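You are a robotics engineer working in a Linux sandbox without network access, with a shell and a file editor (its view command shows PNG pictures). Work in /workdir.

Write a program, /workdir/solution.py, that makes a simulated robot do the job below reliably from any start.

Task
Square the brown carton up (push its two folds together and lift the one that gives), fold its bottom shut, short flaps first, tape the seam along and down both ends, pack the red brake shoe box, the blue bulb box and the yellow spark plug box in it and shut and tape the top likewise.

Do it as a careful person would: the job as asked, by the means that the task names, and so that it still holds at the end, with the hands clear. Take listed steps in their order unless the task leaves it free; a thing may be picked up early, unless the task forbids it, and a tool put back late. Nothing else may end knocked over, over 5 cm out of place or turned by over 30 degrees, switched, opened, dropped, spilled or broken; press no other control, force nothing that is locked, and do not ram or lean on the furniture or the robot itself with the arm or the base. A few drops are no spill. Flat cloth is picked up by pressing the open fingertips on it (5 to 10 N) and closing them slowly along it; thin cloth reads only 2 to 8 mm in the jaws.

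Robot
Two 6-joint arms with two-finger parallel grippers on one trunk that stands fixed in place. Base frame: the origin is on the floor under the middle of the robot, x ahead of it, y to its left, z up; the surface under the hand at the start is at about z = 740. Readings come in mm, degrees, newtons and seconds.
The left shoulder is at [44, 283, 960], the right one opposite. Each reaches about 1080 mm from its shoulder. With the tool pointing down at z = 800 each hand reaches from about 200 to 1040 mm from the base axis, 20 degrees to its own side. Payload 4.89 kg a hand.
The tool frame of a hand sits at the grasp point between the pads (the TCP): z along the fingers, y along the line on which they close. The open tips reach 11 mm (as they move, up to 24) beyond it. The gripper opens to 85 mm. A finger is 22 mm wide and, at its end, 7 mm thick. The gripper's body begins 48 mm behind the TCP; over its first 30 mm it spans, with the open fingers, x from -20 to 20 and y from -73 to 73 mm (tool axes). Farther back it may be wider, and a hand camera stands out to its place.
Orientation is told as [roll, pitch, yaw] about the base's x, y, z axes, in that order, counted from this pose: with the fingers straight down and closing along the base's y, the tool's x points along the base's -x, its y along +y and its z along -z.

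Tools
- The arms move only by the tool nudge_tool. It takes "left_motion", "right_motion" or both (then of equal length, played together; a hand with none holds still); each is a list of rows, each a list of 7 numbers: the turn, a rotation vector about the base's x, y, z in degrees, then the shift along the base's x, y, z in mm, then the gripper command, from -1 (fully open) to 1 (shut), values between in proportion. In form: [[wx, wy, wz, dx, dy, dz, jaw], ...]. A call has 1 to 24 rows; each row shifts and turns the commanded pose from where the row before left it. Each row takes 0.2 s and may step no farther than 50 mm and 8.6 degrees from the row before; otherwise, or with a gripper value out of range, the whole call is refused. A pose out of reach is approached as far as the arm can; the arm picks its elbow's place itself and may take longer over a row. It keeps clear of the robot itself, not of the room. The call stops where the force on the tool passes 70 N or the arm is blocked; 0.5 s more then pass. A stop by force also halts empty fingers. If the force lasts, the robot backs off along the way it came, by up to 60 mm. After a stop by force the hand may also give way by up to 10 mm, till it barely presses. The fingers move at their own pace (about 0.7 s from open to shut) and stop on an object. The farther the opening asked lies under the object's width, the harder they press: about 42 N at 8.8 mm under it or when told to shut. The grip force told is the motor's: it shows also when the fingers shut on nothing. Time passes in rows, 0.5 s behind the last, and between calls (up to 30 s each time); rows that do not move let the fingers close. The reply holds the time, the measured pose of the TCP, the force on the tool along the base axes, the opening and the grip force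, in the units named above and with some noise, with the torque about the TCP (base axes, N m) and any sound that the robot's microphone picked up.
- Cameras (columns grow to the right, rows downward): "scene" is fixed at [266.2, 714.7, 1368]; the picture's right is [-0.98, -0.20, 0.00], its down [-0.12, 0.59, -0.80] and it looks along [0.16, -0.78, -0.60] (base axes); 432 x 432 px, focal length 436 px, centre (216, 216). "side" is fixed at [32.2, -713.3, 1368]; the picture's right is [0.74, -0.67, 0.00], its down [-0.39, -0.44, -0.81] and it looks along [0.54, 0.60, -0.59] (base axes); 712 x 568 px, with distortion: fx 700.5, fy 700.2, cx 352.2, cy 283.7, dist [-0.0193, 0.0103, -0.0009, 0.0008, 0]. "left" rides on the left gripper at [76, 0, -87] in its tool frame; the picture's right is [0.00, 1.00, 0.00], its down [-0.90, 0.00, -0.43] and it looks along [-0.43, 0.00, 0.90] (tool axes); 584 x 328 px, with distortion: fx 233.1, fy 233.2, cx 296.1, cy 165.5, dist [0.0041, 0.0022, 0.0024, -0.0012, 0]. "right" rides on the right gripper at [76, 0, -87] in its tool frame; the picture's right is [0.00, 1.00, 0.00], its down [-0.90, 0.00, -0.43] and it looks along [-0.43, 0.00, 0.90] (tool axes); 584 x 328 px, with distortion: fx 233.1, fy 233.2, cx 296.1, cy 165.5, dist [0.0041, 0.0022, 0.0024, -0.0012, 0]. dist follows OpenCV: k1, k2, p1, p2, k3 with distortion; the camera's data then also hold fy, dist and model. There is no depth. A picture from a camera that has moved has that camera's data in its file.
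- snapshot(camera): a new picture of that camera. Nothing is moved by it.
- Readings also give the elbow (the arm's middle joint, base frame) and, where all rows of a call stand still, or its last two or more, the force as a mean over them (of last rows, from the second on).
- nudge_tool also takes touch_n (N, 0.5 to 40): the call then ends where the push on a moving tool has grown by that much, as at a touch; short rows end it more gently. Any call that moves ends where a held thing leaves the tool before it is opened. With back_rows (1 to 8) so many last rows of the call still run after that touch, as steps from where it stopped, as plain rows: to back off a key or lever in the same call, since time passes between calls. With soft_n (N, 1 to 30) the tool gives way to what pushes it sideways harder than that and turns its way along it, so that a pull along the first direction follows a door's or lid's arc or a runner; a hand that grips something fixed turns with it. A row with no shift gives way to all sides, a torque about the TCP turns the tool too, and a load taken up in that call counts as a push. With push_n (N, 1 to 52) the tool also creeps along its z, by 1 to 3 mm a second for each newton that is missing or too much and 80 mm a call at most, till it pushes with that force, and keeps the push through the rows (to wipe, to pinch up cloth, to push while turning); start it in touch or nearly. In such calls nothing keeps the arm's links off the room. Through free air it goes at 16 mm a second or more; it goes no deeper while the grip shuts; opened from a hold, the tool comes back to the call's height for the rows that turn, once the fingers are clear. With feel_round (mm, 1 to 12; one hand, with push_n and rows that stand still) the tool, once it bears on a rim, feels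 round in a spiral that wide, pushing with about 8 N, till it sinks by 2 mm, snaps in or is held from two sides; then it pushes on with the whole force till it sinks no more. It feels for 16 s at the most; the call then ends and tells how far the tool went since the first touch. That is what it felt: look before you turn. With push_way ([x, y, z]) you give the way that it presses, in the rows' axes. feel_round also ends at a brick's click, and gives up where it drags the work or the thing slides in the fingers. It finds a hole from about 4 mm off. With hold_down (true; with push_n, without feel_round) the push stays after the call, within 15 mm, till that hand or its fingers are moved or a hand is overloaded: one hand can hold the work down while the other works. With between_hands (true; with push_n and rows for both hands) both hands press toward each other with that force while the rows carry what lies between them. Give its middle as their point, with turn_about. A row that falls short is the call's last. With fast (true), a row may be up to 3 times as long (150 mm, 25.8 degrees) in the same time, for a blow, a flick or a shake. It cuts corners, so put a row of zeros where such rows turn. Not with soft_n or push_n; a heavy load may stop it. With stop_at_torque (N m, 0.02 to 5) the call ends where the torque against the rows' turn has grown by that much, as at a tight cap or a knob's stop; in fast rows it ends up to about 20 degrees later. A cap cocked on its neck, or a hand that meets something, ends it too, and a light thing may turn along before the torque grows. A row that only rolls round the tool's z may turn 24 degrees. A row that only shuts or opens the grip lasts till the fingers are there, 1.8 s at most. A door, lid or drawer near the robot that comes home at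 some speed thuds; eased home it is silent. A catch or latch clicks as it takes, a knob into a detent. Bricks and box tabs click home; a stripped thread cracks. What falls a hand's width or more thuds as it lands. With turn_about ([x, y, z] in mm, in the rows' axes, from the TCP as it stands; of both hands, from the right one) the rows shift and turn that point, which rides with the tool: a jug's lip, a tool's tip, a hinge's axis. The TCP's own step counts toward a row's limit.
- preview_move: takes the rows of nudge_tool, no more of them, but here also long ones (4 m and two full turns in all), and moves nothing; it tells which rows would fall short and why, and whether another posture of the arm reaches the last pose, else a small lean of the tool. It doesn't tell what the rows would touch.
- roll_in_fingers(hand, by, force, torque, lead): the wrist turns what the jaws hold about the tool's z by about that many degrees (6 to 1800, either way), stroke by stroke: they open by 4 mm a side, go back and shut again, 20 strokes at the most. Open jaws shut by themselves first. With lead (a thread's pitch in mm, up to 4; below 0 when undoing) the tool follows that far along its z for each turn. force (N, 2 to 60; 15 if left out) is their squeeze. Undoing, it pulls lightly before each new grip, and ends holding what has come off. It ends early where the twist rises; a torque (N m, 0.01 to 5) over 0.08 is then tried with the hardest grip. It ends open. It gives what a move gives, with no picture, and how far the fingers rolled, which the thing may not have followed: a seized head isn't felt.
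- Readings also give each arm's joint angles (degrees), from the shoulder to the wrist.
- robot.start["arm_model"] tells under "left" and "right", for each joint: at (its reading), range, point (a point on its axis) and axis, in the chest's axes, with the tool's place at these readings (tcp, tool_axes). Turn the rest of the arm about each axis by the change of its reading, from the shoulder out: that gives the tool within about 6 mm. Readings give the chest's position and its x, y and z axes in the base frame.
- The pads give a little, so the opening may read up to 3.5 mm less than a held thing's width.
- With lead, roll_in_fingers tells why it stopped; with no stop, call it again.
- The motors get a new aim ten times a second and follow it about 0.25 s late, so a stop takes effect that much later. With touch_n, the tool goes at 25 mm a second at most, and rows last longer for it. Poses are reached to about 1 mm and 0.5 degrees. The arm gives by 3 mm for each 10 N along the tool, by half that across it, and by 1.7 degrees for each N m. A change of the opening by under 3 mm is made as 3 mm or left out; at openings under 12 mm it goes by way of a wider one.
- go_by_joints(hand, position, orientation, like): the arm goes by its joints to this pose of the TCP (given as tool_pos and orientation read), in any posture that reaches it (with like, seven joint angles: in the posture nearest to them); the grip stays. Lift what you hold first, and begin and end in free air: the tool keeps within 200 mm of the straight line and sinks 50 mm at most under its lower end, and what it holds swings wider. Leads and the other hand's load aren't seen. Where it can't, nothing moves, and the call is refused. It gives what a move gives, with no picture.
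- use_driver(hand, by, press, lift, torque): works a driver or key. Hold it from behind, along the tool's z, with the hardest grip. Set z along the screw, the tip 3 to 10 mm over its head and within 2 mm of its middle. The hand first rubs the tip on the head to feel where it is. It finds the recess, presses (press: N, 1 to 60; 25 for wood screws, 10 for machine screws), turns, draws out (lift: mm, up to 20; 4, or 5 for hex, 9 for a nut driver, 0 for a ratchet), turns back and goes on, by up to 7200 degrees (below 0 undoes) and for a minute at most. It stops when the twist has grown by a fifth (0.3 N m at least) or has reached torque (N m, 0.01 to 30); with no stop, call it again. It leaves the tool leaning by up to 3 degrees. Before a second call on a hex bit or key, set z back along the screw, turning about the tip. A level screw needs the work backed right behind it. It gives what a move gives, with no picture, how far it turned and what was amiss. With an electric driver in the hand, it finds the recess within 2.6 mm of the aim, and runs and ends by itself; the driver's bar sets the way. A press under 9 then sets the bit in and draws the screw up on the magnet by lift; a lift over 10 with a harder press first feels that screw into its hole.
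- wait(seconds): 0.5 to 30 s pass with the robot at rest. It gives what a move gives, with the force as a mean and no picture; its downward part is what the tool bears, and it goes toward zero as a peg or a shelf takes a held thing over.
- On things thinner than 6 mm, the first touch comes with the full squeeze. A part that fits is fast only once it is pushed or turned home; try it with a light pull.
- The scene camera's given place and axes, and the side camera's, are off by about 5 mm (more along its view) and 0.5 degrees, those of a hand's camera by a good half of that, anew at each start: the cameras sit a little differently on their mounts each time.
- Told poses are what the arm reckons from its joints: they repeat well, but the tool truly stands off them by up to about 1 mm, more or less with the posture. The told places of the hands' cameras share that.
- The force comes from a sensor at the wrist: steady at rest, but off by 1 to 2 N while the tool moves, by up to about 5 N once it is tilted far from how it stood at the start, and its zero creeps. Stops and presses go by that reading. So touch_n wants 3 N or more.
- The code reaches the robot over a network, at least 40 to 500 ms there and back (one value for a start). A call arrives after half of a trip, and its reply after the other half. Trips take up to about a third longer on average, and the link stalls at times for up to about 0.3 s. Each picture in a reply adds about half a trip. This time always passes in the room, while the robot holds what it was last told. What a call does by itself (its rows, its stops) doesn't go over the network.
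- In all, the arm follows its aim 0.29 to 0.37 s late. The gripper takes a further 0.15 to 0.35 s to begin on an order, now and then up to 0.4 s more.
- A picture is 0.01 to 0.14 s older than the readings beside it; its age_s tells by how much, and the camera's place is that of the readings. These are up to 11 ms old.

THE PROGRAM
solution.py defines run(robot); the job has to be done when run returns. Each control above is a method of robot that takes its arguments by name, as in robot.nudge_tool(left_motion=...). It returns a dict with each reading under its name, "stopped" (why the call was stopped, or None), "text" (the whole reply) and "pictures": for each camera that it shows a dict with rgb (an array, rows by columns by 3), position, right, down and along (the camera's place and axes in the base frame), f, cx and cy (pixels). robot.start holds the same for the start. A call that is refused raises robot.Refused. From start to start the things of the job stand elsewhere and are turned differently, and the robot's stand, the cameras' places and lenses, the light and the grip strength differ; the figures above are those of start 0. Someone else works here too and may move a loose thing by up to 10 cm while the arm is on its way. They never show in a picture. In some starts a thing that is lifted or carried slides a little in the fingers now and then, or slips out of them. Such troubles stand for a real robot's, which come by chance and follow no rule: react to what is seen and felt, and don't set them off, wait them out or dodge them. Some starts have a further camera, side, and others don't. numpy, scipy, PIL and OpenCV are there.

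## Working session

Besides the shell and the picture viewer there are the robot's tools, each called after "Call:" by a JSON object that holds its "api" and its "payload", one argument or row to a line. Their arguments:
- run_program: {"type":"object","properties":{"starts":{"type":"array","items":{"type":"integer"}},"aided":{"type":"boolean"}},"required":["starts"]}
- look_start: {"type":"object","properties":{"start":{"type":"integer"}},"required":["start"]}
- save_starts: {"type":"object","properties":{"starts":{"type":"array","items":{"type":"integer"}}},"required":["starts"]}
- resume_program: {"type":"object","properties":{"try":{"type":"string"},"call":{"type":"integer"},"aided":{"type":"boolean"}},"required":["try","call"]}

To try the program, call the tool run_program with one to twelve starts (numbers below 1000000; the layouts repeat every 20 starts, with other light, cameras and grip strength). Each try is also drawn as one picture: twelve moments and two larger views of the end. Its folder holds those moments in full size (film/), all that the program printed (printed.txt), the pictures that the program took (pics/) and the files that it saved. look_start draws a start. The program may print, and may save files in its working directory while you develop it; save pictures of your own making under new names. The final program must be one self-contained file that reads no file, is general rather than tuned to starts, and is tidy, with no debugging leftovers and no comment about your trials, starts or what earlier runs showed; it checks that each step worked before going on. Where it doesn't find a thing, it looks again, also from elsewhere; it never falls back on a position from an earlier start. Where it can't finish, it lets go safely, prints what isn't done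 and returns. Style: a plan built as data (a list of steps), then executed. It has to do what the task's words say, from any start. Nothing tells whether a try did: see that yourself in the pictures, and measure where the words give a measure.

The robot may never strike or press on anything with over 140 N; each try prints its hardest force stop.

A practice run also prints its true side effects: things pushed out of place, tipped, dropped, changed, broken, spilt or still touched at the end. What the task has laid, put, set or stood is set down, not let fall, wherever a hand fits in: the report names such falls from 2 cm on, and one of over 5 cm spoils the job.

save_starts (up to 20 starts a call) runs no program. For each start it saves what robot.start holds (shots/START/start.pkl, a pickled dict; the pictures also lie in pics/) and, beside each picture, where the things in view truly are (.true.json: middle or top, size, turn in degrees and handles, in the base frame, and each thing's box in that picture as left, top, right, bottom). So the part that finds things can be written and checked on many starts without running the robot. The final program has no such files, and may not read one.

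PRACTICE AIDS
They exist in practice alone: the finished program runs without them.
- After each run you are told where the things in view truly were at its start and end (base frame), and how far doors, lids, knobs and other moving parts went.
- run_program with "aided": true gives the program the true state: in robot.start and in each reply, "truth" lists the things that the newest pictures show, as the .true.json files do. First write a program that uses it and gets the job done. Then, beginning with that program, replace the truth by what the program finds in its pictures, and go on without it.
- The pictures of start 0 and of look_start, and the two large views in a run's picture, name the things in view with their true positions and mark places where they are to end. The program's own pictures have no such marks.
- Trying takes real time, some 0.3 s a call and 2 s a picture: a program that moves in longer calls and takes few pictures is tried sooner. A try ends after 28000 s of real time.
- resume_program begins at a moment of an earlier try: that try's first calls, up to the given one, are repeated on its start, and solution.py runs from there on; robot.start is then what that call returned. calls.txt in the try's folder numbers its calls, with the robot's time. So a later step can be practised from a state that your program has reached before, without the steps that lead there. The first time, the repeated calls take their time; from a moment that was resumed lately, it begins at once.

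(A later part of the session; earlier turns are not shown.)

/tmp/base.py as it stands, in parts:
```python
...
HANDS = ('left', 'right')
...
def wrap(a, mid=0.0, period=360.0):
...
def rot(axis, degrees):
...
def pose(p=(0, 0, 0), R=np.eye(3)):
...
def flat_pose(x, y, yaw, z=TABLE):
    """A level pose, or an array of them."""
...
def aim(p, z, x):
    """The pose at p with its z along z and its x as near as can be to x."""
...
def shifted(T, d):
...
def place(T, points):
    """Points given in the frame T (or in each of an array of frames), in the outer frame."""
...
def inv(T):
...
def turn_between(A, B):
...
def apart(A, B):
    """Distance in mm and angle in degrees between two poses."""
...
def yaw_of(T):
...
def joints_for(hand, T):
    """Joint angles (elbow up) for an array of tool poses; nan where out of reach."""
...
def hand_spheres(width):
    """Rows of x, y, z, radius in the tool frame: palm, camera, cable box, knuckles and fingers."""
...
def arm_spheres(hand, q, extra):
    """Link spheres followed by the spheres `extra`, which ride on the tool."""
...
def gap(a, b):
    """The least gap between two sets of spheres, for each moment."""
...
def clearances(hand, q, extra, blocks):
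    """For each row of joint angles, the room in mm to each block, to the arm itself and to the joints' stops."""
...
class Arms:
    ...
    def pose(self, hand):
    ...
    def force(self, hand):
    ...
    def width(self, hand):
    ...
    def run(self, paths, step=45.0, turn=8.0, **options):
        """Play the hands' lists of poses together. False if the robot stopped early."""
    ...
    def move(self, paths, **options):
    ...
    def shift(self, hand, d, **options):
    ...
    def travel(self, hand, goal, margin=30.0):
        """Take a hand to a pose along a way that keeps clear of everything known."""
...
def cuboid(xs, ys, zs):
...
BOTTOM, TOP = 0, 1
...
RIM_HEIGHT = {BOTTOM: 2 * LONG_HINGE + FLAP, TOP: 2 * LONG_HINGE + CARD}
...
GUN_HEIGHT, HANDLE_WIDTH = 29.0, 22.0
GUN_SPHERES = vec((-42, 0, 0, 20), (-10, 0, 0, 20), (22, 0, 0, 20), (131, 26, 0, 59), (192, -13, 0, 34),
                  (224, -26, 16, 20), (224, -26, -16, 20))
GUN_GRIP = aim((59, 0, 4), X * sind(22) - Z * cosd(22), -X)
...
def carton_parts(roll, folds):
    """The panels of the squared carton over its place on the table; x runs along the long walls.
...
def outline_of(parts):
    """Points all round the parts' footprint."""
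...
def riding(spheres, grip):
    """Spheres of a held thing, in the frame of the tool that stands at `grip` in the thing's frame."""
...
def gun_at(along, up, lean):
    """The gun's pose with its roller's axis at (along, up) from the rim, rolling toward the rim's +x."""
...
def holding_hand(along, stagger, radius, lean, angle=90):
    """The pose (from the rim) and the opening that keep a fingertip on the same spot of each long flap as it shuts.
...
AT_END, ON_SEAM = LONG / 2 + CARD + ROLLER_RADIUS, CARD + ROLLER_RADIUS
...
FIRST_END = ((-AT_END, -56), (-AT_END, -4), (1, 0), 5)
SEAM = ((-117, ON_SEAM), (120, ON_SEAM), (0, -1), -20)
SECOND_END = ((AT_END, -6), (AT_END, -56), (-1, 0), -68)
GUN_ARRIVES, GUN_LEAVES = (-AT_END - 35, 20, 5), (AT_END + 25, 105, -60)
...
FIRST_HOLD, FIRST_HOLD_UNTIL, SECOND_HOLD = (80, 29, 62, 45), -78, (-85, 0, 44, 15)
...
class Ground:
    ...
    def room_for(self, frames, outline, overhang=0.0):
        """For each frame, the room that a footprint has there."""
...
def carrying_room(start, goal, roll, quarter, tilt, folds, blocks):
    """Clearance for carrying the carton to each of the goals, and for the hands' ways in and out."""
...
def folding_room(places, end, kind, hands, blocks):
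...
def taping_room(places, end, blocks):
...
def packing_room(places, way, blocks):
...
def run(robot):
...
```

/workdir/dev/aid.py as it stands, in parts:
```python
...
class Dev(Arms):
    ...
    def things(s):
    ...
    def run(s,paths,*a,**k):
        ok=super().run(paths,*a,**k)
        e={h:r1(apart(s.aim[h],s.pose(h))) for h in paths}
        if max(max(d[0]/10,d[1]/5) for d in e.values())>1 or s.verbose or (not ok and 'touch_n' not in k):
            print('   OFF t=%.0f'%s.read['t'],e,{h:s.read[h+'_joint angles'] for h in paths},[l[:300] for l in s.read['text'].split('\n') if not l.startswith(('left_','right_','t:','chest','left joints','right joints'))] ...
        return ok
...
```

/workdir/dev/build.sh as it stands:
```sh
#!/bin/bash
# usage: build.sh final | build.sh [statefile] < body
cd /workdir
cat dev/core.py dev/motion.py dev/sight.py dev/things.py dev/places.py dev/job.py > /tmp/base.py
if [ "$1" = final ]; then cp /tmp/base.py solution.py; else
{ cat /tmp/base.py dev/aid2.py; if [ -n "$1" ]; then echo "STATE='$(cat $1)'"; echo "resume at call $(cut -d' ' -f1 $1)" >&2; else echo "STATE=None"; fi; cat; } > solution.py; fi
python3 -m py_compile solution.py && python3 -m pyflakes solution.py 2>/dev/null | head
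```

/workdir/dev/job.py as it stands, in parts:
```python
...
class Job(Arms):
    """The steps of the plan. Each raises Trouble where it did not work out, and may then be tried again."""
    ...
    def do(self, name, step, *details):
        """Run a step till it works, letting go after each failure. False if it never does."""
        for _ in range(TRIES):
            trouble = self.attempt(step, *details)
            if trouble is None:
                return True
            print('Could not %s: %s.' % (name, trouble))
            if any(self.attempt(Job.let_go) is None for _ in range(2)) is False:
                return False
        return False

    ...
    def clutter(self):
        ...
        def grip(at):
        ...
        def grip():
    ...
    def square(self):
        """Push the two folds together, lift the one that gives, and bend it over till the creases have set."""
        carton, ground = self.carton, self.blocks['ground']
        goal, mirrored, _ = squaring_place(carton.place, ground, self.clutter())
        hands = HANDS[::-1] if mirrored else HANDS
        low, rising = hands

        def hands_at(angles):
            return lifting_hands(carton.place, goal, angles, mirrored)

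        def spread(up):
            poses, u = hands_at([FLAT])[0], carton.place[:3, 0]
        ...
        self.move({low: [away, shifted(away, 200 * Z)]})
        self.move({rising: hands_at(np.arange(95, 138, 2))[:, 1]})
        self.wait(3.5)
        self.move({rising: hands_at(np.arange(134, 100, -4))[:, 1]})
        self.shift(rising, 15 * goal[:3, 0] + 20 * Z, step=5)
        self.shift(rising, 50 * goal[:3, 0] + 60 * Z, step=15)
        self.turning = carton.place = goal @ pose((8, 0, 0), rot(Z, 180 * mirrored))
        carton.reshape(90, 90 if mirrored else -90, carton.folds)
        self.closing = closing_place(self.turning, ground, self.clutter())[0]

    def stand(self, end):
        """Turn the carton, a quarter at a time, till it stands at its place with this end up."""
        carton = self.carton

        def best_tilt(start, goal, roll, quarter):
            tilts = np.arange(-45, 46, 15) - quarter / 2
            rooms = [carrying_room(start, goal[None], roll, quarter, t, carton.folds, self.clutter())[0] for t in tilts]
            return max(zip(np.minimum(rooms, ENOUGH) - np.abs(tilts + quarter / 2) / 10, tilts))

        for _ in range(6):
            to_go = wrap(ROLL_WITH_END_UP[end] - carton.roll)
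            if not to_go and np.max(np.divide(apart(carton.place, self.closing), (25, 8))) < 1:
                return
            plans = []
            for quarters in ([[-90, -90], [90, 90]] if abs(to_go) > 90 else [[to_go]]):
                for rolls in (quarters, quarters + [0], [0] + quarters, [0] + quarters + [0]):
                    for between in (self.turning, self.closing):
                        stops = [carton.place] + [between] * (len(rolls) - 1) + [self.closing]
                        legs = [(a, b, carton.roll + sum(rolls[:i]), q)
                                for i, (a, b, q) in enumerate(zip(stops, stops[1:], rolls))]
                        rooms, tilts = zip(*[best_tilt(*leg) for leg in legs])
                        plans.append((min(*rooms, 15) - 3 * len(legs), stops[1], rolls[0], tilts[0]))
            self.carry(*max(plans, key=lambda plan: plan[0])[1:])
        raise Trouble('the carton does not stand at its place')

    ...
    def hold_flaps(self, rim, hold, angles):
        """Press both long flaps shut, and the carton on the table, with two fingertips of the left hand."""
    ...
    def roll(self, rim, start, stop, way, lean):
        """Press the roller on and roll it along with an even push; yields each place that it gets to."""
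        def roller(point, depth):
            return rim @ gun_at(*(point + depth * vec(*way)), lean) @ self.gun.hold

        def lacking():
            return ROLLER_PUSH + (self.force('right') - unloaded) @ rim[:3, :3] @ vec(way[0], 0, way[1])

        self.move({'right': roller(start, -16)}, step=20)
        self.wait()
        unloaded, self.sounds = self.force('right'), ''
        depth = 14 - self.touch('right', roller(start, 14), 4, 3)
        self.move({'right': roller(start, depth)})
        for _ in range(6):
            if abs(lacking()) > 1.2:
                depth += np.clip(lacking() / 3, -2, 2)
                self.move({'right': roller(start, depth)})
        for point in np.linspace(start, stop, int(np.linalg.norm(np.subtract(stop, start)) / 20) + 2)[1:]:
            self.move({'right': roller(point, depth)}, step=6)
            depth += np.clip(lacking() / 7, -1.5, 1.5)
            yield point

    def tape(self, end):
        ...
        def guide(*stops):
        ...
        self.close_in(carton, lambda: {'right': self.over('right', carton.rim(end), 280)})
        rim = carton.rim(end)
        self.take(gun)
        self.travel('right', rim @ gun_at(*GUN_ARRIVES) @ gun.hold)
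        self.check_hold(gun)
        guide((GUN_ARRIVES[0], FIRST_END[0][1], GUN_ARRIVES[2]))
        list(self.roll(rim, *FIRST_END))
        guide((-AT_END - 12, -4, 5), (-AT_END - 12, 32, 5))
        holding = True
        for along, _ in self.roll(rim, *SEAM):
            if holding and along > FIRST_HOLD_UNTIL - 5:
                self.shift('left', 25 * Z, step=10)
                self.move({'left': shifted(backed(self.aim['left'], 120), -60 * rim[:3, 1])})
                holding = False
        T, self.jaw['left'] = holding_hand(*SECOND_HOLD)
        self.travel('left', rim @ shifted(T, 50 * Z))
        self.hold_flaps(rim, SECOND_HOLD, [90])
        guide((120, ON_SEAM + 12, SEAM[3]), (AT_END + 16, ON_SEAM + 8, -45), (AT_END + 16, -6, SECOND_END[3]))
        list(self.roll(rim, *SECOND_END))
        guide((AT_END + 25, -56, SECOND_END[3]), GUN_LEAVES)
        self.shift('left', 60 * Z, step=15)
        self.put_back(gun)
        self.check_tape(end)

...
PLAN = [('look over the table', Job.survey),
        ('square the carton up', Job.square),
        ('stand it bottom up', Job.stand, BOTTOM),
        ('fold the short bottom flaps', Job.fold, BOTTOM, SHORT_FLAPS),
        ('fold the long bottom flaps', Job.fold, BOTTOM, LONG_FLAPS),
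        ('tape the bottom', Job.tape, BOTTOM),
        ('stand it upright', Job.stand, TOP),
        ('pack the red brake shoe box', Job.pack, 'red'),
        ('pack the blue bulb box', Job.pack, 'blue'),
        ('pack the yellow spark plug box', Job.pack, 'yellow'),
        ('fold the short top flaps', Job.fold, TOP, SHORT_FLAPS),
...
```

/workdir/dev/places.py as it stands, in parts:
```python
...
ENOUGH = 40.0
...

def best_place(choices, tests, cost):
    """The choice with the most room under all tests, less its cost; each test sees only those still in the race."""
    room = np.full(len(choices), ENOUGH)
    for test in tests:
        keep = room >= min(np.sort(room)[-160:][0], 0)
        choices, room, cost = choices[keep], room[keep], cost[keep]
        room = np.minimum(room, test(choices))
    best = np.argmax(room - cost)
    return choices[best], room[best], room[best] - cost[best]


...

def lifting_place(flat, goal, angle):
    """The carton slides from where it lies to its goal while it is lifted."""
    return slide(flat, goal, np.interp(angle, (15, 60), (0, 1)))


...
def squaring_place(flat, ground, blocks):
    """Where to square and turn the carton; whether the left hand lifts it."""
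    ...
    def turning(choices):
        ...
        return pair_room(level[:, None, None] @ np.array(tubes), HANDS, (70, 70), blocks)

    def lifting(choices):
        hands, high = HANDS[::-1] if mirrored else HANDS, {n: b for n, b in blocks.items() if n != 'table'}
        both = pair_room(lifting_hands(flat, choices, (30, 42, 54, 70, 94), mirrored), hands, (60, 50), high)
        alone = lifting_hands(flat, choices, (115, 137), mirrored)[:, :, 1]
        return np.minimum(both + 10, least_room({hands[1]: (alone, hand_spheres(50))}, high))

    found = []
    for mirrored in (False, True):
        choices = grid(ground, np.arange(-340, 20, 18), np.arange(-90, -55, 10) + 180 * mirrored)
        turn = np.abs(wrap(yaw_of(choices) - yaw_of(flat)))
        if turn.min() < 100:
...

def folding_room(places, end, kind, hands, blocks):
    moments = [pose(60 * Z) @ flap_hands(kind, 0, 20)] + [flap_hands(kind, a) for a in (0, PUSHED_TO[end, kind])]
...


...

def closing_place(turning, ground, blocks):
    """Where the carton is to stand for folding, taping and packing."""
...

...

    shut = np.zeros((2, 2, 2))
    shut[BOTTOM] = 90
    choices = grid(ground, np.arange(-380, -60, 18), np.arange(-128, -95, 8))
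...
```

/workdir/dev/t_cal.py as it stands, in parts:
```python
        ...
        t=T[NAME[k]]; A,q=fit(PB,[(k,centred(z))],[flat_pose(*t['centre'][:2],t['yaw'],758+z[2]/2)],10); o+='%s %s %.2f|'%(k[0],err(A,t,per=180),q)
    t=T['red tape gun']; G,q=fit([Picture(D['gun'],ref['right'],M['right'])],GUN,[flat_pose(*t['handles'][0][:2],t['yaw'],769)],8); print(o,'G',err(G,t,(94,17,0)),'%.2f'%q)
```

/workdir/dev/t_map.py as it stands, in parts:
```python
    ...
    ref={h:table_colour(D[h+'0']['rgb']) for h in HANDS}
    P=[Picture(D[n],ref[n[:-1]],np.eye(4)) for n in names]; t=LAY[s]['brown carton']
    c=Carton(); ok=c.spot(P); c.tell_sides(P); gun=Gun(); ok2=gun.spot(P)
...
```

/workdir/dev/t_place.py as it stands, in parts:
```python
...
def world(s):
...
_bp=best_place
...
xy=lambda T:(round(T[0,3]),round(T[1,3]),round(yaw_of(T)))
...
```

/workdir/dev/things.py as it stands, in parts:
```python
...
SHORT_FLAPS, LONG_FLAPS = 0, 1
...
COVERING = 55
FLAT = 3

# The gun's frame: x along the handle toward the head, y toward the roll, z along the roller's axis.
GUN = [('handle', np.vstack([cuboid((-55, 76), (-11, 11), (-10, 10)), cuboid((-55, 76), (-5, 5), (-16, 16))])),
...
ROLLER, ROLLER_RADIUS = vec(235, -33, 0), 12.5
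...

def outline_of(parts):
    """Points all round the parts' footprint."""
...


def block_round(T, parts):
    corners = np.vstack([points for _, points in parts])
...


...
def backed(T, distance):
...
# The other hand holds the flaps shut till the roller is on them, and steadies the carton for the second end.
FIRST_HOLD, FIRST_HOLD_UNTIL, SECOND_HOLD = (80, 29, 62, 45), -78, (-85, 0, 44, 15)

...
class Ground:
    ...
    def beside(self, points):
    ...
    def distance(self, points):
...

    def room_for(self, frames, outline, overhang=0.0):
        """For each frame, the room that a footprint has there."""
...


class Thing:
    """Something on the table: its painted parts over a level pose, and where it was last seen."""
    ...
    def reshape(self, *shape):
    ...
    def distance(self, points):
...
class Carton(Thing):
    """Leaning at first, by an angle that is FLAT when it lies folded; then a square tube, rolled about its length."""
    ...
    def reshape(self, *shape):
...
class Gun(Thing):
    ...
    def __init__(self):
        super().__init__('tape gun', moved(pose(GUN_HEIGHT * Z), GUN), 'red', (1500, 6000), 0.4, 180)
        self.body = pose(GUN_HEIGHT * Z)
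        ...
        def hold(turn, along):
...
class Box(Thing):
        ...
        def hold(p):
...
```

```bash
cd /workdir; cat > /tmp/t.py <<'E'
exec(open('dev/t_place.py').read().split("if __name__")[0])
w,g,blocks=world(2)
print(xy(w['C']),xy(w['G']),xy(w['L']))
shut=np.zeros((2,2,2)); shut[BOTTOM]=90
for yaw in range(-180,-100,10):
    C=flat_pose(*cuboid(np.arange(520,660,15),np.arange(-460,0,25),[yaw]).T)
    t=[g.room_for(C,outline_of(carton_parts(0,shut)),10),taping_room(C,BOTTOM,blocks),taping_room(C,TOP,blocks)]
    m=np.min(t,0); k=np.argsort(-m)[:30]; C=C[k]; t=[a[k] for a in t]
    t+=[np.max([folding_room(C,e,kind,h,blocks) for h in (HANDS,HANDS[::-1])],0) for e in (0,1) for kind in (0,1)]
    t+=[np.max([packing_room(C,way,blocks) for way in range(4)],0)]
    t+=[np.max([carrying_room(flat_pose(578,-250,-80),C,0,0,tilt,shut,blocks) for tilt in (-40,-20,0,20)],0)]
    m=np.min(t,0)
    for i in np.argsort(-m)[:2]: print(xy(C[i]),[round(a[i]) for a in t])
E
python3 /tmp/t.py; python3 dev/mont.py /tmp/m.png 2 584 runs/038_start2/*left0.png runs/038_start2/*right0.png runs/038_start2/*left3.png runs/038_start2/*right3.png; ls runs/038_start2
```

```text
(584, -195, -65) (572, -623, -2) (1086, -162, -6)
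(520, -35, -180) [-31, -57, -68, 12, 43, 17, 33, 50, 4]
(535, -35, -180) [-23, -76, -58, 8, 43, 23, 33, 43, -40]
(565, -160, -170) [13, -29, -48, -73, 43, -79, 33, 110, -80]
(580, -110, -170) [28, 4, -40, -71, 43, -84, 33, 78, 22]
(550, -85, -160) [-11, 5, 1, 36, 43, 44, 33, 56, 24]
(565, -60, -160) [-24, 27, 18, 29, 43, 30, 33, 50, 19]
(535, -135, -150) [-31, -17, -13, 81, 43, 72, 33, 79, -28]
(535, -110, -150) [-31, -7, -5, 80, 43, 54, 33, 59, -2]
(520, -210, -140) [-46, -9, 27, 78, 43, 77, 33, 106, -21]
(520, -185, -140) [-46, -16, 27, 80, 43, 80, 33, 102, 5]
(520, -310, -130) [-42, -73, -10, 67, 43, 67, 26, -6, 27]
(520, -285, -130) [-42, -74, -4, 66, 43, 65, 32, 101, 30]
(520, -310, -120) [-33, -88, -35, 66, 43, 69, 11, 11, 33]
(535, -385, -120) [-18, -88, -35, 33, 20, 80, 0, -999, 43]
(520, -310, -110) [-20, -95, -29, 76, 15, 80, -1, -45, 37]
(520, -385, -110) [-20, -66, -6, 89, -39, 80, -39, -999, 48]
board.json
board.png
calls.txt
film
film.png
gun.json
gun.png
left0.json
left0.png
left1.json
left1.png
left2.json
left2.png
left3.json
left3.png
pics
printed.txt
right0.json
right0.png
right1.json
right1.png
right2.json
right2.png
right3.json
right3.png
solution.py
```

```bash
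cd /workdir; cat > /tmp/t.py <<'E'
exec(open('dev/t_place.py').read().split("if __name__")[0])
w,g,blocks=world(2)
shut=np.zeros((2,2,2)); shut[BOTTOM]=90
def detail(C,end):
    def on(run, i): return (*run[i], run[3])
    first, second = holding_hand(*FIRST_HOLD)[0], holding_hand(*SECOND_HOLD)[0]
    moments = [(shifted(first, 70 * Z), GUN_ARRIVES), (first, on(FIRST_END, 0)), (first, (-AT_END - 9, 28, 5)),
               (first, on(SEAM, 0)), (shifted(first, 25 * Z), (FIRST_HOLD_UNTIL, ON_SEAM, SEAM[3])),
               (shifted(second, 50 * Z), on(SEAM, 1)), (second, on(SECOND_END, 1)), (second, GUN_LEAVES)]
    rim=C@pose(RIM_HEIGHT[end]*Z); wg=np.vstack([hand_spheres(HANDLE_WIDTH), riding(GUN_SPHERES, GUN_GRIP)])
    ql=joints_for('left',rim@np.array([m[0] for m in moments])); qr=joints_for('right',rim@np.array([gun_at(*m[1]) for m in moments])@GUN_GRIP)
    R={**{'L'+k:v for k,v in clearances('left',ql,hand_spheres(85),blocks).items()},**{'R'+k:v for k,v in clearances('right',qr,wg,blocks).items()},'arms':gap(arm_spheres('left',ql,hand_spheres(85)),arm_spheres('right',qr,wg))}
    return [(k,int(np.argmin(v)),round(v.min())) for k,v in R.items() if v.min()<25], np.round(qr[2])
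for yaw in range(-176,-136,5):
    C=flat_pose(*cuboid(np.arange(520,660,10),np.arange(-260,0,12),[yaw]).T)
    t=[g.room_for(C,outline_of(carton_parts(0,shut)),30),taping_room(C,BOTTOM,blocks),taping_room(C,TOP,blocks)]
    m=np.min(t,0); k=np.argsort(-m)[:30]; C=C[k]; t=[a[k] for a in t]
    t+=[np.max([folding_room(C,e,kind,h,blocks) for h in (HANDS,HANDS[::-1])],0) for e in (0,1) for kind in (0,1)]
    t+=[np.max([packing_room(C,way,blocks) for way in range(4)],0)]
    t+=[np.max([carrying_room(flat_pose(578,-250,-80),C,0,0,tilt,shut,blocks) for tilt in (-40,-20,0,20)],0)]
    m=np.min(t,0)
    for i in np.argsort(-m)[:1]: print(xy(C[i]),[round(a[i]) for a in t],detail(C[i],0),detail(C[i],1)[0])
E
python3 /tmp/t.py; python3 dev/mont.py /tmp/m.png 2 584 runs/038_start2/left0.png runs/038_start2/right0.png runs/038_start2/left3.png runs/038_start2/right3.png
```

```text
(520, -20, -176) [-47, -68, -76, 62, 43, 6, 33, 43, 7] ([('Ritself', 6, -56), ('Rjoints', 6, -68)], array([  4.,  30.,  76., 101.,  22.,  91.])) [('Rplate', 6, -32), ('Rground', 1, 23), ('Ritself', 6, -25), ('Rjoints', 7, -76)]
(620, -104, -171) [36, 13, -10, -999, 43, -69, 33, 60, -999] ([('Rjoints', 6, 13)], array([-1., 47., 41., 61., 25., 66.])) [('Rjoints', 6, -10)]
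(580, -116, -166) [36, 17, -5, -72, 43, -83, 33, 86, 21] ([('Ritself', 6, 17)], array([-0., 44., 45., 54., 27., 57.])) [('Ritself', 6, 12), ('Rjoints', 6, -5)]
(550, -92, -161) [-2, 0, -4, -17, 43, 52, 33, 59, 24] ([('Ritself', 6, 0)], array([ 3., 43., 45., 52., 28., 55.])) [('Ritself', 6, -3), ('Rjoints', 6, -4)]
(560, -104, -156) [9, 17, 11, 7, 43, 60, 33, 63, 9] ([('Ritself', 6, 17)], array([ 4., 50., 32., 39., 31., 48.])) [('Ritself', 6, 11)]
(540, -116, -151) [-6, -7, -4, 80, 43, 59, 33, 63, 0] ([('Ritself', 6, -7)], array([ 5., 50., 31., 34., 34., 43.])) [('Ritself', 6, -4)]
(520, -92, -146) [-27, -7, -4, 74, 43, 36, 33, 55, -16] ([('Ritself', 6, -7), ('Rjoints', 0, 12)], array([ 9., 51., 29., 32., 34., 41.])) [('Rground', 1, 10), ('Ritself', 6, -4)]
(520, -164, -141) [-27, -15, 27, 81, 43, 80, 33, 96, -7] ([('Ritself', 6, 24), ('Rjoints', 0, -15), ('arms', 0, -11)], array([ 5., 52., 27., 23., 41., 33.])) []
```

View /tmp/m.png

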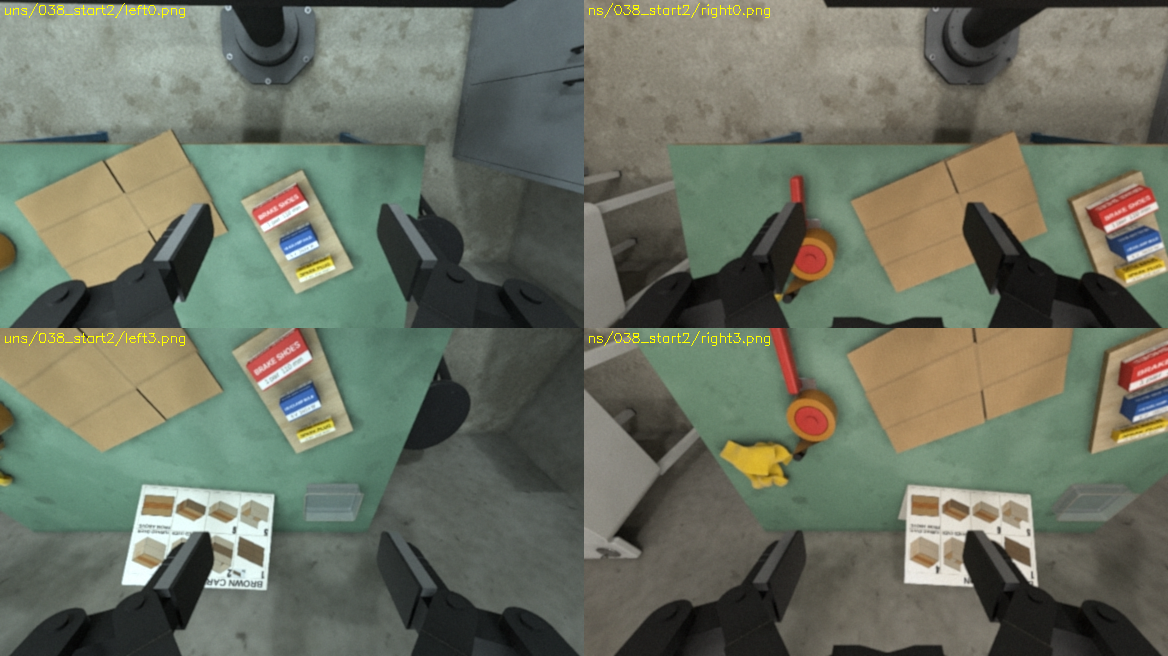

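```bash
cd /workdir; python3 - <<'E'
s=open('dev/places.py').read()
a=s.index('def best_place'); b=s.index('def lifting_place')
s=s[:a]+'''def best_place(ground, ys, yaws, tests, cost):
    """The place on the table with the most room under all tests, less its cost; and that score.

    Each test sees only the places still in the race, and the best few are tried again more finely."""
    choices = flat_pose(*cuboid(ground.front + np.arange(110, 340, 18), ys, yaws).T)
    for _ in range(2):
        room = np.full(len(choices), ENOUGH)
        for test in tests:
            keep = room >= min(np.sort(room)[-160:][0], 0)
            choices = choices[keep]
            room = np.minimum(room[keep], test(choices))
        scores = room - cost(choices)
        best = choices[np.argsort(-scores)[:4]]
        choices = (best[:, None] @ flat_pose(*cuboid((-7, 0, 7), (-7, 0, 7), (-3, 0, 3)).T, z=0)).reshape(-1, 4, 4)
    return best[0], scores.max()


'''+s[b:]
a=s.index("    found = []\n    for mirrored"); b=s.index('def folding_room')
s=s[:a]+'''    def cost(choices):
        turn = np.abs(wrap(yaw_of(choices) - yaw_of(flat)))
        return 0.02 * np.linalg.norm(choices[:, :2, 3] - flat[:2, 3], axis=1) + 0.06 * turn

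    tests = [lambda c: ground.room_for(c, cuboid((-124, 0, 134), (-136, 0, 136), (0,))), leaning_carton, turning, lifting]
    found = []
    for mirrored in (False, True):
        yaws = np.arange(-90, -55, 10) + 180 * mirrored
        if np.abs(wrap(yaws - yaw_of(flat))).min() < 100:
            found.append((*best_place(ground, np.arange(-340, 20, 18), yaws, tests, cost), mirrored))
    goal, _, mirrored = max(found, key=lambda f: f[1])
    return goal, mirrored


'''+s[b:]
a=s.index("    shut = np.zeros((2, 2, 2))\n    shut[BOTTOM]")
s=s[:a]+'''    def cost(choices):
        way = np.linalg.norm(choices[:, :2, 3] - turning[:2, 3], axis=1)
        return 0.01 * way + 0.15 * ground.overhang(choices, outline)

    shut = np.zeros((2, 2, 2))
    shut[BOTTOM] = 90
    outline = outline_of(carton_parts(0, shut))
    tests = [lambda c: ground.room_for(c, outline),
             lambda c: taping_room(c, BOTTOM, blocks), lambda c: taping_room(c, TOP, blocks), folding,
             lambda c: np.max([packing_room(c, way, blocks) for way in range(4)], 0), carrying]
    return best_place(ground, np.arange(-330, -40, 18), np.arange(-164, -105, 7), tests, cost)[0]
'''
s=s.replace("(shifted(second, 50 * Z), on(SEAM, 1)), (second, on(SECOND_END, 1))","(shifted(second, 50 * Z), (SECOND_HOLD_FROM, ON_SEAM, SEAM[3])),\n               (second, on(SEAM, 1)), (second, on(SECOND_END, 1))")
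open('dev/places.py','w').write(s)
s=open('dev/things.py').read()
a=s.index('    def room_for'); b=s.index('class Thing')
s=s[:a]+'''    def overhang(self, frames, outline):
        """For each frame, how far a footprint sticks out over the table's edge."""
        return np.maximum(self.table.distance(place(frames, outline) - 100 * Z).max(-1), 0)

    def room_for(self, frames, outline):
        return np.minimum(self.beside(place(frames, outline)).min(-1), 45 - 0.8 * self.overhang(frames, outline))


'''+s[b:]
s=s.replace("FIRST_HOLD, FIRST_HOLD_UNTIL, SECOND_HOLD = (80, 29, 62, 45), -78, (-85, 0, 44, 15)","FIRST_HOLD, FIRST_HOLD_UNTIL = (80, 29, 62, 45), -78\nSECOND_HOLD, SECOND_HOLD_FROM = (-85, 0, 44, 15), 80")
open('dev/things.py','w').write(s)
s=open('dev/job.py').read()
s=s.replace("goal, mirrored, _ = squaring_place","goal, mirrored = squaring_place").replace("closing_place(self.turning, ground, self.clutter())[0]","closing_place(self.turning, ground, self.clutter())")
a=s.index("        holding = True\n"); b=s.index("        guide((120, ON_SEAM + 12")
s=s[:a]+'''        seam = self.roll(rim, *SEAM)
        next(along for along in seam if along > FIRST_HOLD_UNTIL - 5)
        self.shift('left', 25 * Z, step=10)
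        self.move({'left': shifted(backed(self.aim['left'], 120), -60 * rim[:3, 1])})
        next(along for along in seam if along > SECOND_HOLD_FROM - 5)
        T, self.jaw['left'] = holding_hand(*SECOND_HOLD)
        self.travel('left', rim @ shifted(T, 50 * Z))
        self.hold_flaps(rim, SECOND_HOLD, [90])
        list(seam)
'''+s[b:]
s=s.replace("            yield point\n","            yield point[0]\n").replace("yields each place that it gets to.","yields how far along it has got.")
open('dev/job.py','w').write(s)
s=open('dev/t_place.py').read()
a=s.index('def best_place')
s=s[:a]+'''def best_place(g,ys,yaws,tests,cost):
    r=_bp(g,ys,yaws,tests,cost); print('   ',[round(float(t(r[0][None])[0])) for t in tests],end=''); return r
xy=lambda T:(round(T[0,3]),round(T[1,3]),round(yaw_of(T)))
if __name__=='__main__':
  for s in map(int,sys.argv[1:]):
    t0=time.time(); w,g,blocks=world(s); print('%2d'%s,end='')
    A,m=squaring_place(w['C'],g,blocks); print(xy(A),m,end='')
    B=closing_place(A@pose(R=rot(Z,180*m)),g,blocks); print(xy(B),'%.1fs'%(time.time()-t0))
'''
open('dev/t_place.py','w').write(s)
E
dev/build.sh final; export OMP_NUM_THREADS=1; (python3 dev/t_place.py $(seq 0 9) > /tmp/a.txt &  python3 dev/t_place.py $(seq 10 19) >/tmp/b.txt; wait); cat /tmp/a.txt /tmp/b.txt
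```

```text
 0    [29, 70, 27, 90](408, -146, -63) False    [45, 27, 27, 33, 83, 27](451, -178, -132) 9.1s
 1    [45, 31, 18, 45](397, -196, -60) False    [45, 16, 22, 33, 71, 18](411, -174, -122) 6.8s
 2    [32, 54, 18, 20](584, -242, -80) False    [8, 8, 15, 33, 62, 7](557, -108, -154) 32.1s
 3    [45, 34, 13, 33](443, -217, -60) False    [45, 16, 26, 33, 71, 18](411, -174, -122) 8.6s
 4    [35, 32, 6, 33](476, -275, -93) False    [45, 19, 25, 25, 91, 19](438, -208, -129) 7.3s
 5    [45, 56, 15, 21](499, -250, -60) False    [24, 25, 18, 19, 59, 24](547, -63, -154) 8.4s
 6    [36, 28, 27, 51](542, -239, -80) False    [38, 23, 24, 33, 72, 29](421, -172, -125) 7.3s
 7    [45, 60, 27, 44](518, -154, -60) False    [45, 26, 27, 33, 75, 25](454, -145, -132) 9.6s
 8    [32, 46, 22, 38](520, -274, -60) False    [45, 24, 21, 25, 94, 20](446, -214, -132) 8.2s
 9    [45, 31, 9, 48](433, -329, -93) False    [45, 16, 25, 25, 83, 18](428, -200, -126) 7.7s
10    [45, 60, 27, 43](543, -329, -73) False    [19, 16, 21, 24, 72, 29](407, -184, -122) 7.5s
11    [45, 55, 3, 12](451, -243, -90) False    [45, 16, 26, 33, 71, 18](411, -174, -122) 7.3s
12    [45, 75, 27, 55](577, -224, -83) False    [45, 27, 27, 33, 76, 37](455, -149, -132) 8.6s
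13    [21, 24, 19, 33](512, -153, -93) False    [33, 26, 27, 33, 65, 26](409, -128, -122) 8.9s
14    [45, 58, 27, 36](450, -232, -63) False    [45, 23, 23, 32, 86, 23](436, -199, -129) 8.8s
15    [28, 39, 23, 33](483, -275, -70) False    [45, 17, 26, 29, 82, 16](428, -196, -126) 7.0s
16    [37, 28, 27, 65]    [45, 9, 10, 34](412, -96, -57) False    [45, 24, 21, 33, 66, 21](405, -156, -122) 9.1s
17    [45, 35, 27, 35](507, -275, -70) False    [37, 23, 24, 33, 65, 22](388, -129, -118) 7.8s
18    [27, 18, 12, 33](546, -260, -83) False    [36, 27, 27, 33, 85, 37](454, -181, -132) 6.2s
19    [45, 68, 12, 15](403, -240, -80) False    [45, 22, 27, 33, 84, 18](441, -191, -129) 8.0s
```

```bash
cd /workdir; python3 - <<'E'
s=open('dev/places.py').read()
a=s.index('def closing_place')
s=s[:a]+'''def closing_tests(ground, blocks):
    """Tests of the room that the carton leaves, at a place, for folding, taping and packing."""
    def folding(choices):
        return np.min([np.max([folding_room(choices, end, kind, hands, blocks) for hands in (HANDS, HANDS[::-1])], 0)
                       for end in (BOTTOM, TOP) for kind in (SHORT_FLAPS, LONG_FLAPS)], 0)

    return [lambda c: ground.room_for(c, FOOTPRINT), lambda c: taping_room(c, BOTTOM, blocks),
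            lambda c: taping_room(c, TOP, blocks), folding,
            lambda c: np.max([packing_room(c, way, blocks) for way in range(4)], 0)]


def closing_place(turning, ground, blocks):
    """Where the carton is to stand for folding, taping and packing."""
    def carrying(choices):
        shut = np.repeat((90, 0), 4).reshape(2, 2, 2)
        return np.max([carrying_room(turning, choices, 0, 0, tilt, shut, blocks) for tilt in (-40, -20, 0, 20)], 0)

    def cost(choices):
        way = np.linalg.norm(choices[:, :2, 3] - turning[:2, 3], axis=1)
        return 0.01 * way + 0.15 * ground.overhang(choices, FOOTPRINT) + 0.2 * np.abs(yaw_of(choices) + 126)

    return best_place(ground, np.arange(-330, -40, 18), np.arange(-164, -105, 7),
                      closing_tests(ground, blocks) + [carrying], cost)[0]
'''
open('dev/places.py','w').write(s)
s=open('dev/things.py').read()
a=s.index('def outline_of'); b=s.index('def block_round')
s=s[:a]+s[b:]
s=s.replace("FLAT = 3\n","FLAT = 3\nFOOTPRINT = cuboid(np.linspace(-124, 124, 7), np.linspace(-89, 89, 5), (0,))\n")
open('dev/things.py','w').write(s)
s=open('dev/job.py').read()
s=s.replace('''            if not to_go and np.max(np.divide(apart(carton.place, self.closing), (25, 8))) < 1:
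                return
''','''            if not to_go and self.well_placed():
                return
''')
s=s.replace('''    def stand(self, end):''','''    def well_placed(self):
        """Whether the carton stands at its place, or near it with room enough."""
        off = np.max(np.divide(apart(self.carton.place, self.closing), (6, 2.5)))
        tests = closing_tests(self.blocks['ground'], self.clutter())
        return off < 1 or off < 8 and min(test(self.carton.place[None])[0] for test in tests) > 2

    def stand(self, end):''')
s=s.replace("            if any(self.attempt(Job.let_go) is None for _ in range(2)) is False:\n","            if all(self.attempt(Job.let_go) for _ in range(2)):\n")
open('dev/job.py','w').write(s)
E
cat > dev/aid2.py <<'E'


# ---------------------------------------------------------------- practice only
import base64, json, pickle, sys, time, traceback, zlib
def r1(v,n=1): return np.round(v,n).tolist()
class Counting:
    def __init__(s,robot,n): s.r,s.n,s.start,s.Refused=robot,n,robot.start,robot.Refused
    def __getattr__(s,k):
        def call(**a):
            s.n+=1; return getattr(s.r,k)(**a)
        return call
NAMES={'carton':'brown carton','tape gun':'red tape gun','red box':'red brake shoe box','blue box':'blue bulb box','yellow box':'yellow spark plug box'}
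LOG=open('log.txt','w'); BRIEF=[]
class Dev(Job):
    verbose=0
    def __init__(s,robot,n=0):
        super().__init__(Counting(robot,n)); s.T={}; s.seen=[]; s.note_truth(robot.start); s.keep=True
    def note_truth(s,r):
        L=r.get('truth') or []
        for t in L:
            n=t['name'].replace('brown carton ',''); o=s.T.get(n); s.T[n]=t
        s.seen=[t['name'].replace('brown carton ','') for t in L]
    def snapshot(s,c,name=None):
        r=s.robot.snapshot(camera=c); s.note_truth(r); pic=r['pictures'][c]; name=name or 'c%03d%s'%(s.robot.n,c[0])
        if s.keep:
            cv2.imwrite(name+'.png',pic['rgb'][:,:,::-1])
            json.dump({**{k:(v.tolist() if isinstance(v,np.ndarray) else v) for k,v in pic.items() if k!='rgb'},'truth':r.get('truth'),'hand':c,'tint':r1(s.tints.get(c,0),4),'mount':r1(s.mounts.get(c,0),6),
                   'carton':s.carton.place is not None and [s.carton.place.tolist(),float(s.carton.lean),float(s.carton.roll),s.carton.folds.tolist()],
                   'read':{k:v for k,v in s.read.items() if k.startswith(('left_','right_'))}},open(name+'.json','w'))
        return pic
    def say(s,*a,brief=False):
        line='[%d %.0fs] '%(s.robot.n,s.read['t'])+' '.join(map(str,a)); print(line,file=LOG,flush=True)
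        if brief: BRIEF.append(line[:170])
    def state(s,tag,cam=None):
        s.snapshot(cam or ('side' if 'side' in s.robot.start['pictures'] or s.side else 'scene'),tag); c=s.T.get('brown carton',{})
        s.say(tag,c.get('centre'),c.get('yaw'),c.get('tilt'),'' if 'brown carton' in s.seen else 'old',' '.join(''.join(w[0] for w in n.split())+str(round(t['now'])) for n,t in sorted(s.T.items(),key=lambda x:x[0][::-1]) if 'now' in t and n in s.seen))
    side=False
    def attempt(s,step,*a):
        r=super().attempt(step,*a)
        if r: s.say('TROUBLE',step.__name__,a,r,brief=True); s.rim=None; s.state('t%d'%s.robot.n)
        return r
    def run(s,paths,*a,**k):
        ok=super().run(paths,*a,**k)
        e={h:r1(apart(s.aim[h],s.pose(h))) for h in paths}
        if max(max(d[0]/14,d[1]/6) for d in e.values())>1 or s.verbose>2 or (not ok and 'touch_n' not in k):
            s.say('   OFF',e,{h:r1(s.read[h+'_joint angles'],0) for h in paths},s.read['stopped'])
        return ok
    def reach(s,goals,n=7.0):
        try: super().reach(goals,n)
        except Trouble:
            s.say('  reach F',{h:r1(s.force(h)) for h in goals},s.read['stopped']); raise
        if s.verbose and n>10: s.state('p%d'%s.robot.n)
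    def squeeze(s,*a):
        f=super().squeeze(*a); s.say('squeeze',r1(f)); return f
    def carry(s,goal,q,t):
        s.say('carry',xy(s.carton.place),s.carton.roll,'->',xy(goal),q,t,'room',r1(carrying_room(s.carton.place,goal[None],s.carton.roll,q,t,s.carton.folds,s.clutter()))); super().carry(goal,q,t)
    def check_hold(s,thing):
        super().check_hold(thing); o=''; tool=s.pose(thing.hand); t=s.T.get(NAMES[thing.name]) if NAMES[thing.name] in s.seen else None
        if thing is s.gun:
            if t:
                P=place(inv(tool),[t['centre'],t['handles'][0]])
                model=lambda p:pose(GUN_GRIP[:3,3]+(p[1],0,p[2]),rot(Y,p[0])@GUN_GRIP[:3,:3])
                o=r1(optimize.least_squares(lambda p:(place(inv(model(p)),[(93.3,17.2,0),(0,0,0)])-P).ravel(),[0,0,0]).x)
            s.say('gun in hand',r1([turn_between(GUN_GRIP,thing.hold)[1],thing.hold[0,3]-GUN_GRIP[0,3]]),r1(thing.zero),'true',o,'w',s.width('right'))
        else:
            s.say('box in hand',r1(thing.slid[0]),r1(thing.slid[1],2),r1(thing.slid[2],2),'w',s.width('left'),t and ('true',r1(place(thing.grip@inv(tool),t['centre'])),t['tilt']))
    def roll(s,rim,*a):
        s.rim=rim; log=[]
        for p in super().roll(rim,*a):
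            log.append(r1((inv(rim)@s.pose('right')@inv(s.gun.hold)@pose(ROLLER))[:3,3],0)); yield p
        s.say('rolled',log[0],log[-1],s.sounds.count('rip')); s.rim=None
        if s.verbose: s.state('r%d'%s.robot.n)
    rim=None
    def hold_flaps(s,rim,hold,*a):
        super().hold_flaps(rim,hold,*a); T=holding_hand(*hold)[0]; s.say('held',r1((inv(rim)@s.pose('left')-T)[:3,3]))
        if s.verbose: s.state('h%d'%s.robot.n)
    def touch(s,hand,*a):
        r=super().touch(hand,*a); s.say('  touch',hand,r1(r),r1(s.force(hand)),(s.read['stopped'] or '')[:60]); return r
    def note(s,reply):
        super().note(reply)
        if s.rim is not None and s.verbose>1: s.say('  roller',r1((inv(s.rim)@s.pose('right')@inv(s.gun.hold)@pose(ROLLER))[:3,3]),'F',r1(s.force('right')@s.rim[:3,:3]),'L',r1(s.force('left')@s.rim[:3,:3]),reply.get('heard'))
        elif reply.get('heard') and 'rip' not in str(reply['heard']): s.say('heard',reply['heard'])
    def save(s,k):
        d={a:v for a,v in s.__dict__.items() if a not in('robot','read','random','T','seen','keep','verbose')}
        def plain(v):
            if isinstance(v,(Thing,Block,Ground)): return ('obj',type(v).__name__,id(v),{a:(np.float16(b) if a=='free' else plain(b)) for a,b in v.__dict__.items()})
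            if isinstance(v,dict): return {a:plain(b) for a,b in v.items()}
            return v
        open('state%s.txt'%k,'w').write('%d %s'%(s.robot.n,base64.b64encode(zlib.compress(pickle.dumps(plain(d)))).decode()))
    def restore(s,text):
        n,blob=text.split(); s.robot.n=int(n); made={}
        def real(v):
            if isinstance(v,tuple) and len(v)==4 and isinstance(v[0],str) and v[0]=='obj':
                if v[2] not in made:
                    made[v[2]]=o=object.__new__(globals()[v[1]]); o.__dict__.update({a:(np.float64(b) if a=='free' else real(b)) for a,b in v[3].items()})
                return made[v[2]]
            if isinstance(v,dict): return {a:real(b) for a,b in v.items()}
            return v
        s.__dict__.update(real(pickle.loads(zlib.decompress(base64.b64decode(blob)))))
xy=lambda T:(round(T[0,3]),round(T[1,3]),round(float(yaw_of(T))))
JOB=[None]
_fit=Thing.best_fit
def best_fit(t,pictures,within):
    T,total,q=_fit(t,pictures,within); s=JOB[0]; n=NAMES.get(t.name); o=''
    if T is not None and n in s.T:
        u=s.T[n]; c=place(T,(93.3,17.2,0)) if t is s.gun else T[:3,3]; d=c[:2]-u['centre'][:2]
        if t is s.carton and t.lean==90:
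            W=[s.T[w]['centre'] for w in('left wall','right wall') if w in s.seen]
            d=c[:2]-np.mean(W,0)[:2] if len(W)==2 else d*np.nan
        o='err %s %.1f'%(r1(d),wrap(yaw_of(T)-u['yaw'],0,180))
    sh=(t.lean,int(t.roll),np.int32(t.folds).ravel().tolist()) if t is s.carton else t.shape
    s.say('  fit',t.name,str(sh).replace(' ',''),xy(T) if T is not None else None,'q%.2f'%q,'n%d'%total,o); return T,total,q
Thing.best_fit=best_fit
_seen=Carton.tape_seen
def tape_seen(c,*a):
    r=_seen(c,*a); JOB[0].say('tape seen',r1(r,2)); return r
Carton.tape_seen=tape_seen
def begin(robot):
    JOB[0]=job=Dev(robot); job.side='side' in robot.start['pictures']
    if STATE: job.restore(STATE)
    return job
def steps(job,first,last=None,states=True):
    global print
    real=print; print=lambda *a,**k: real(*a,**k) if k else None
    try:
        for k,entry in list(enumerate(PLAN))[first:last]:
            job.say('==',k,entry[0])
            if not job.do(*entry): job.say('GAVE UP at',k,brief=True); break
            if states: job.state('s%d'%k)
            job.save(k+1)
        else: job.say('all done',brief=True)
    except Exception: job.say(traceback.format_exc()); BRIEF.append(traceback.format_exc()[-500:])
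    real('\n'.join(BRIEF[:7]+BRIEF[7:][-1:]))
E
dev/build.sh <<'E'
def run(robot):
    steps(begin(robot),0)
E
```

```text
(no output)
```

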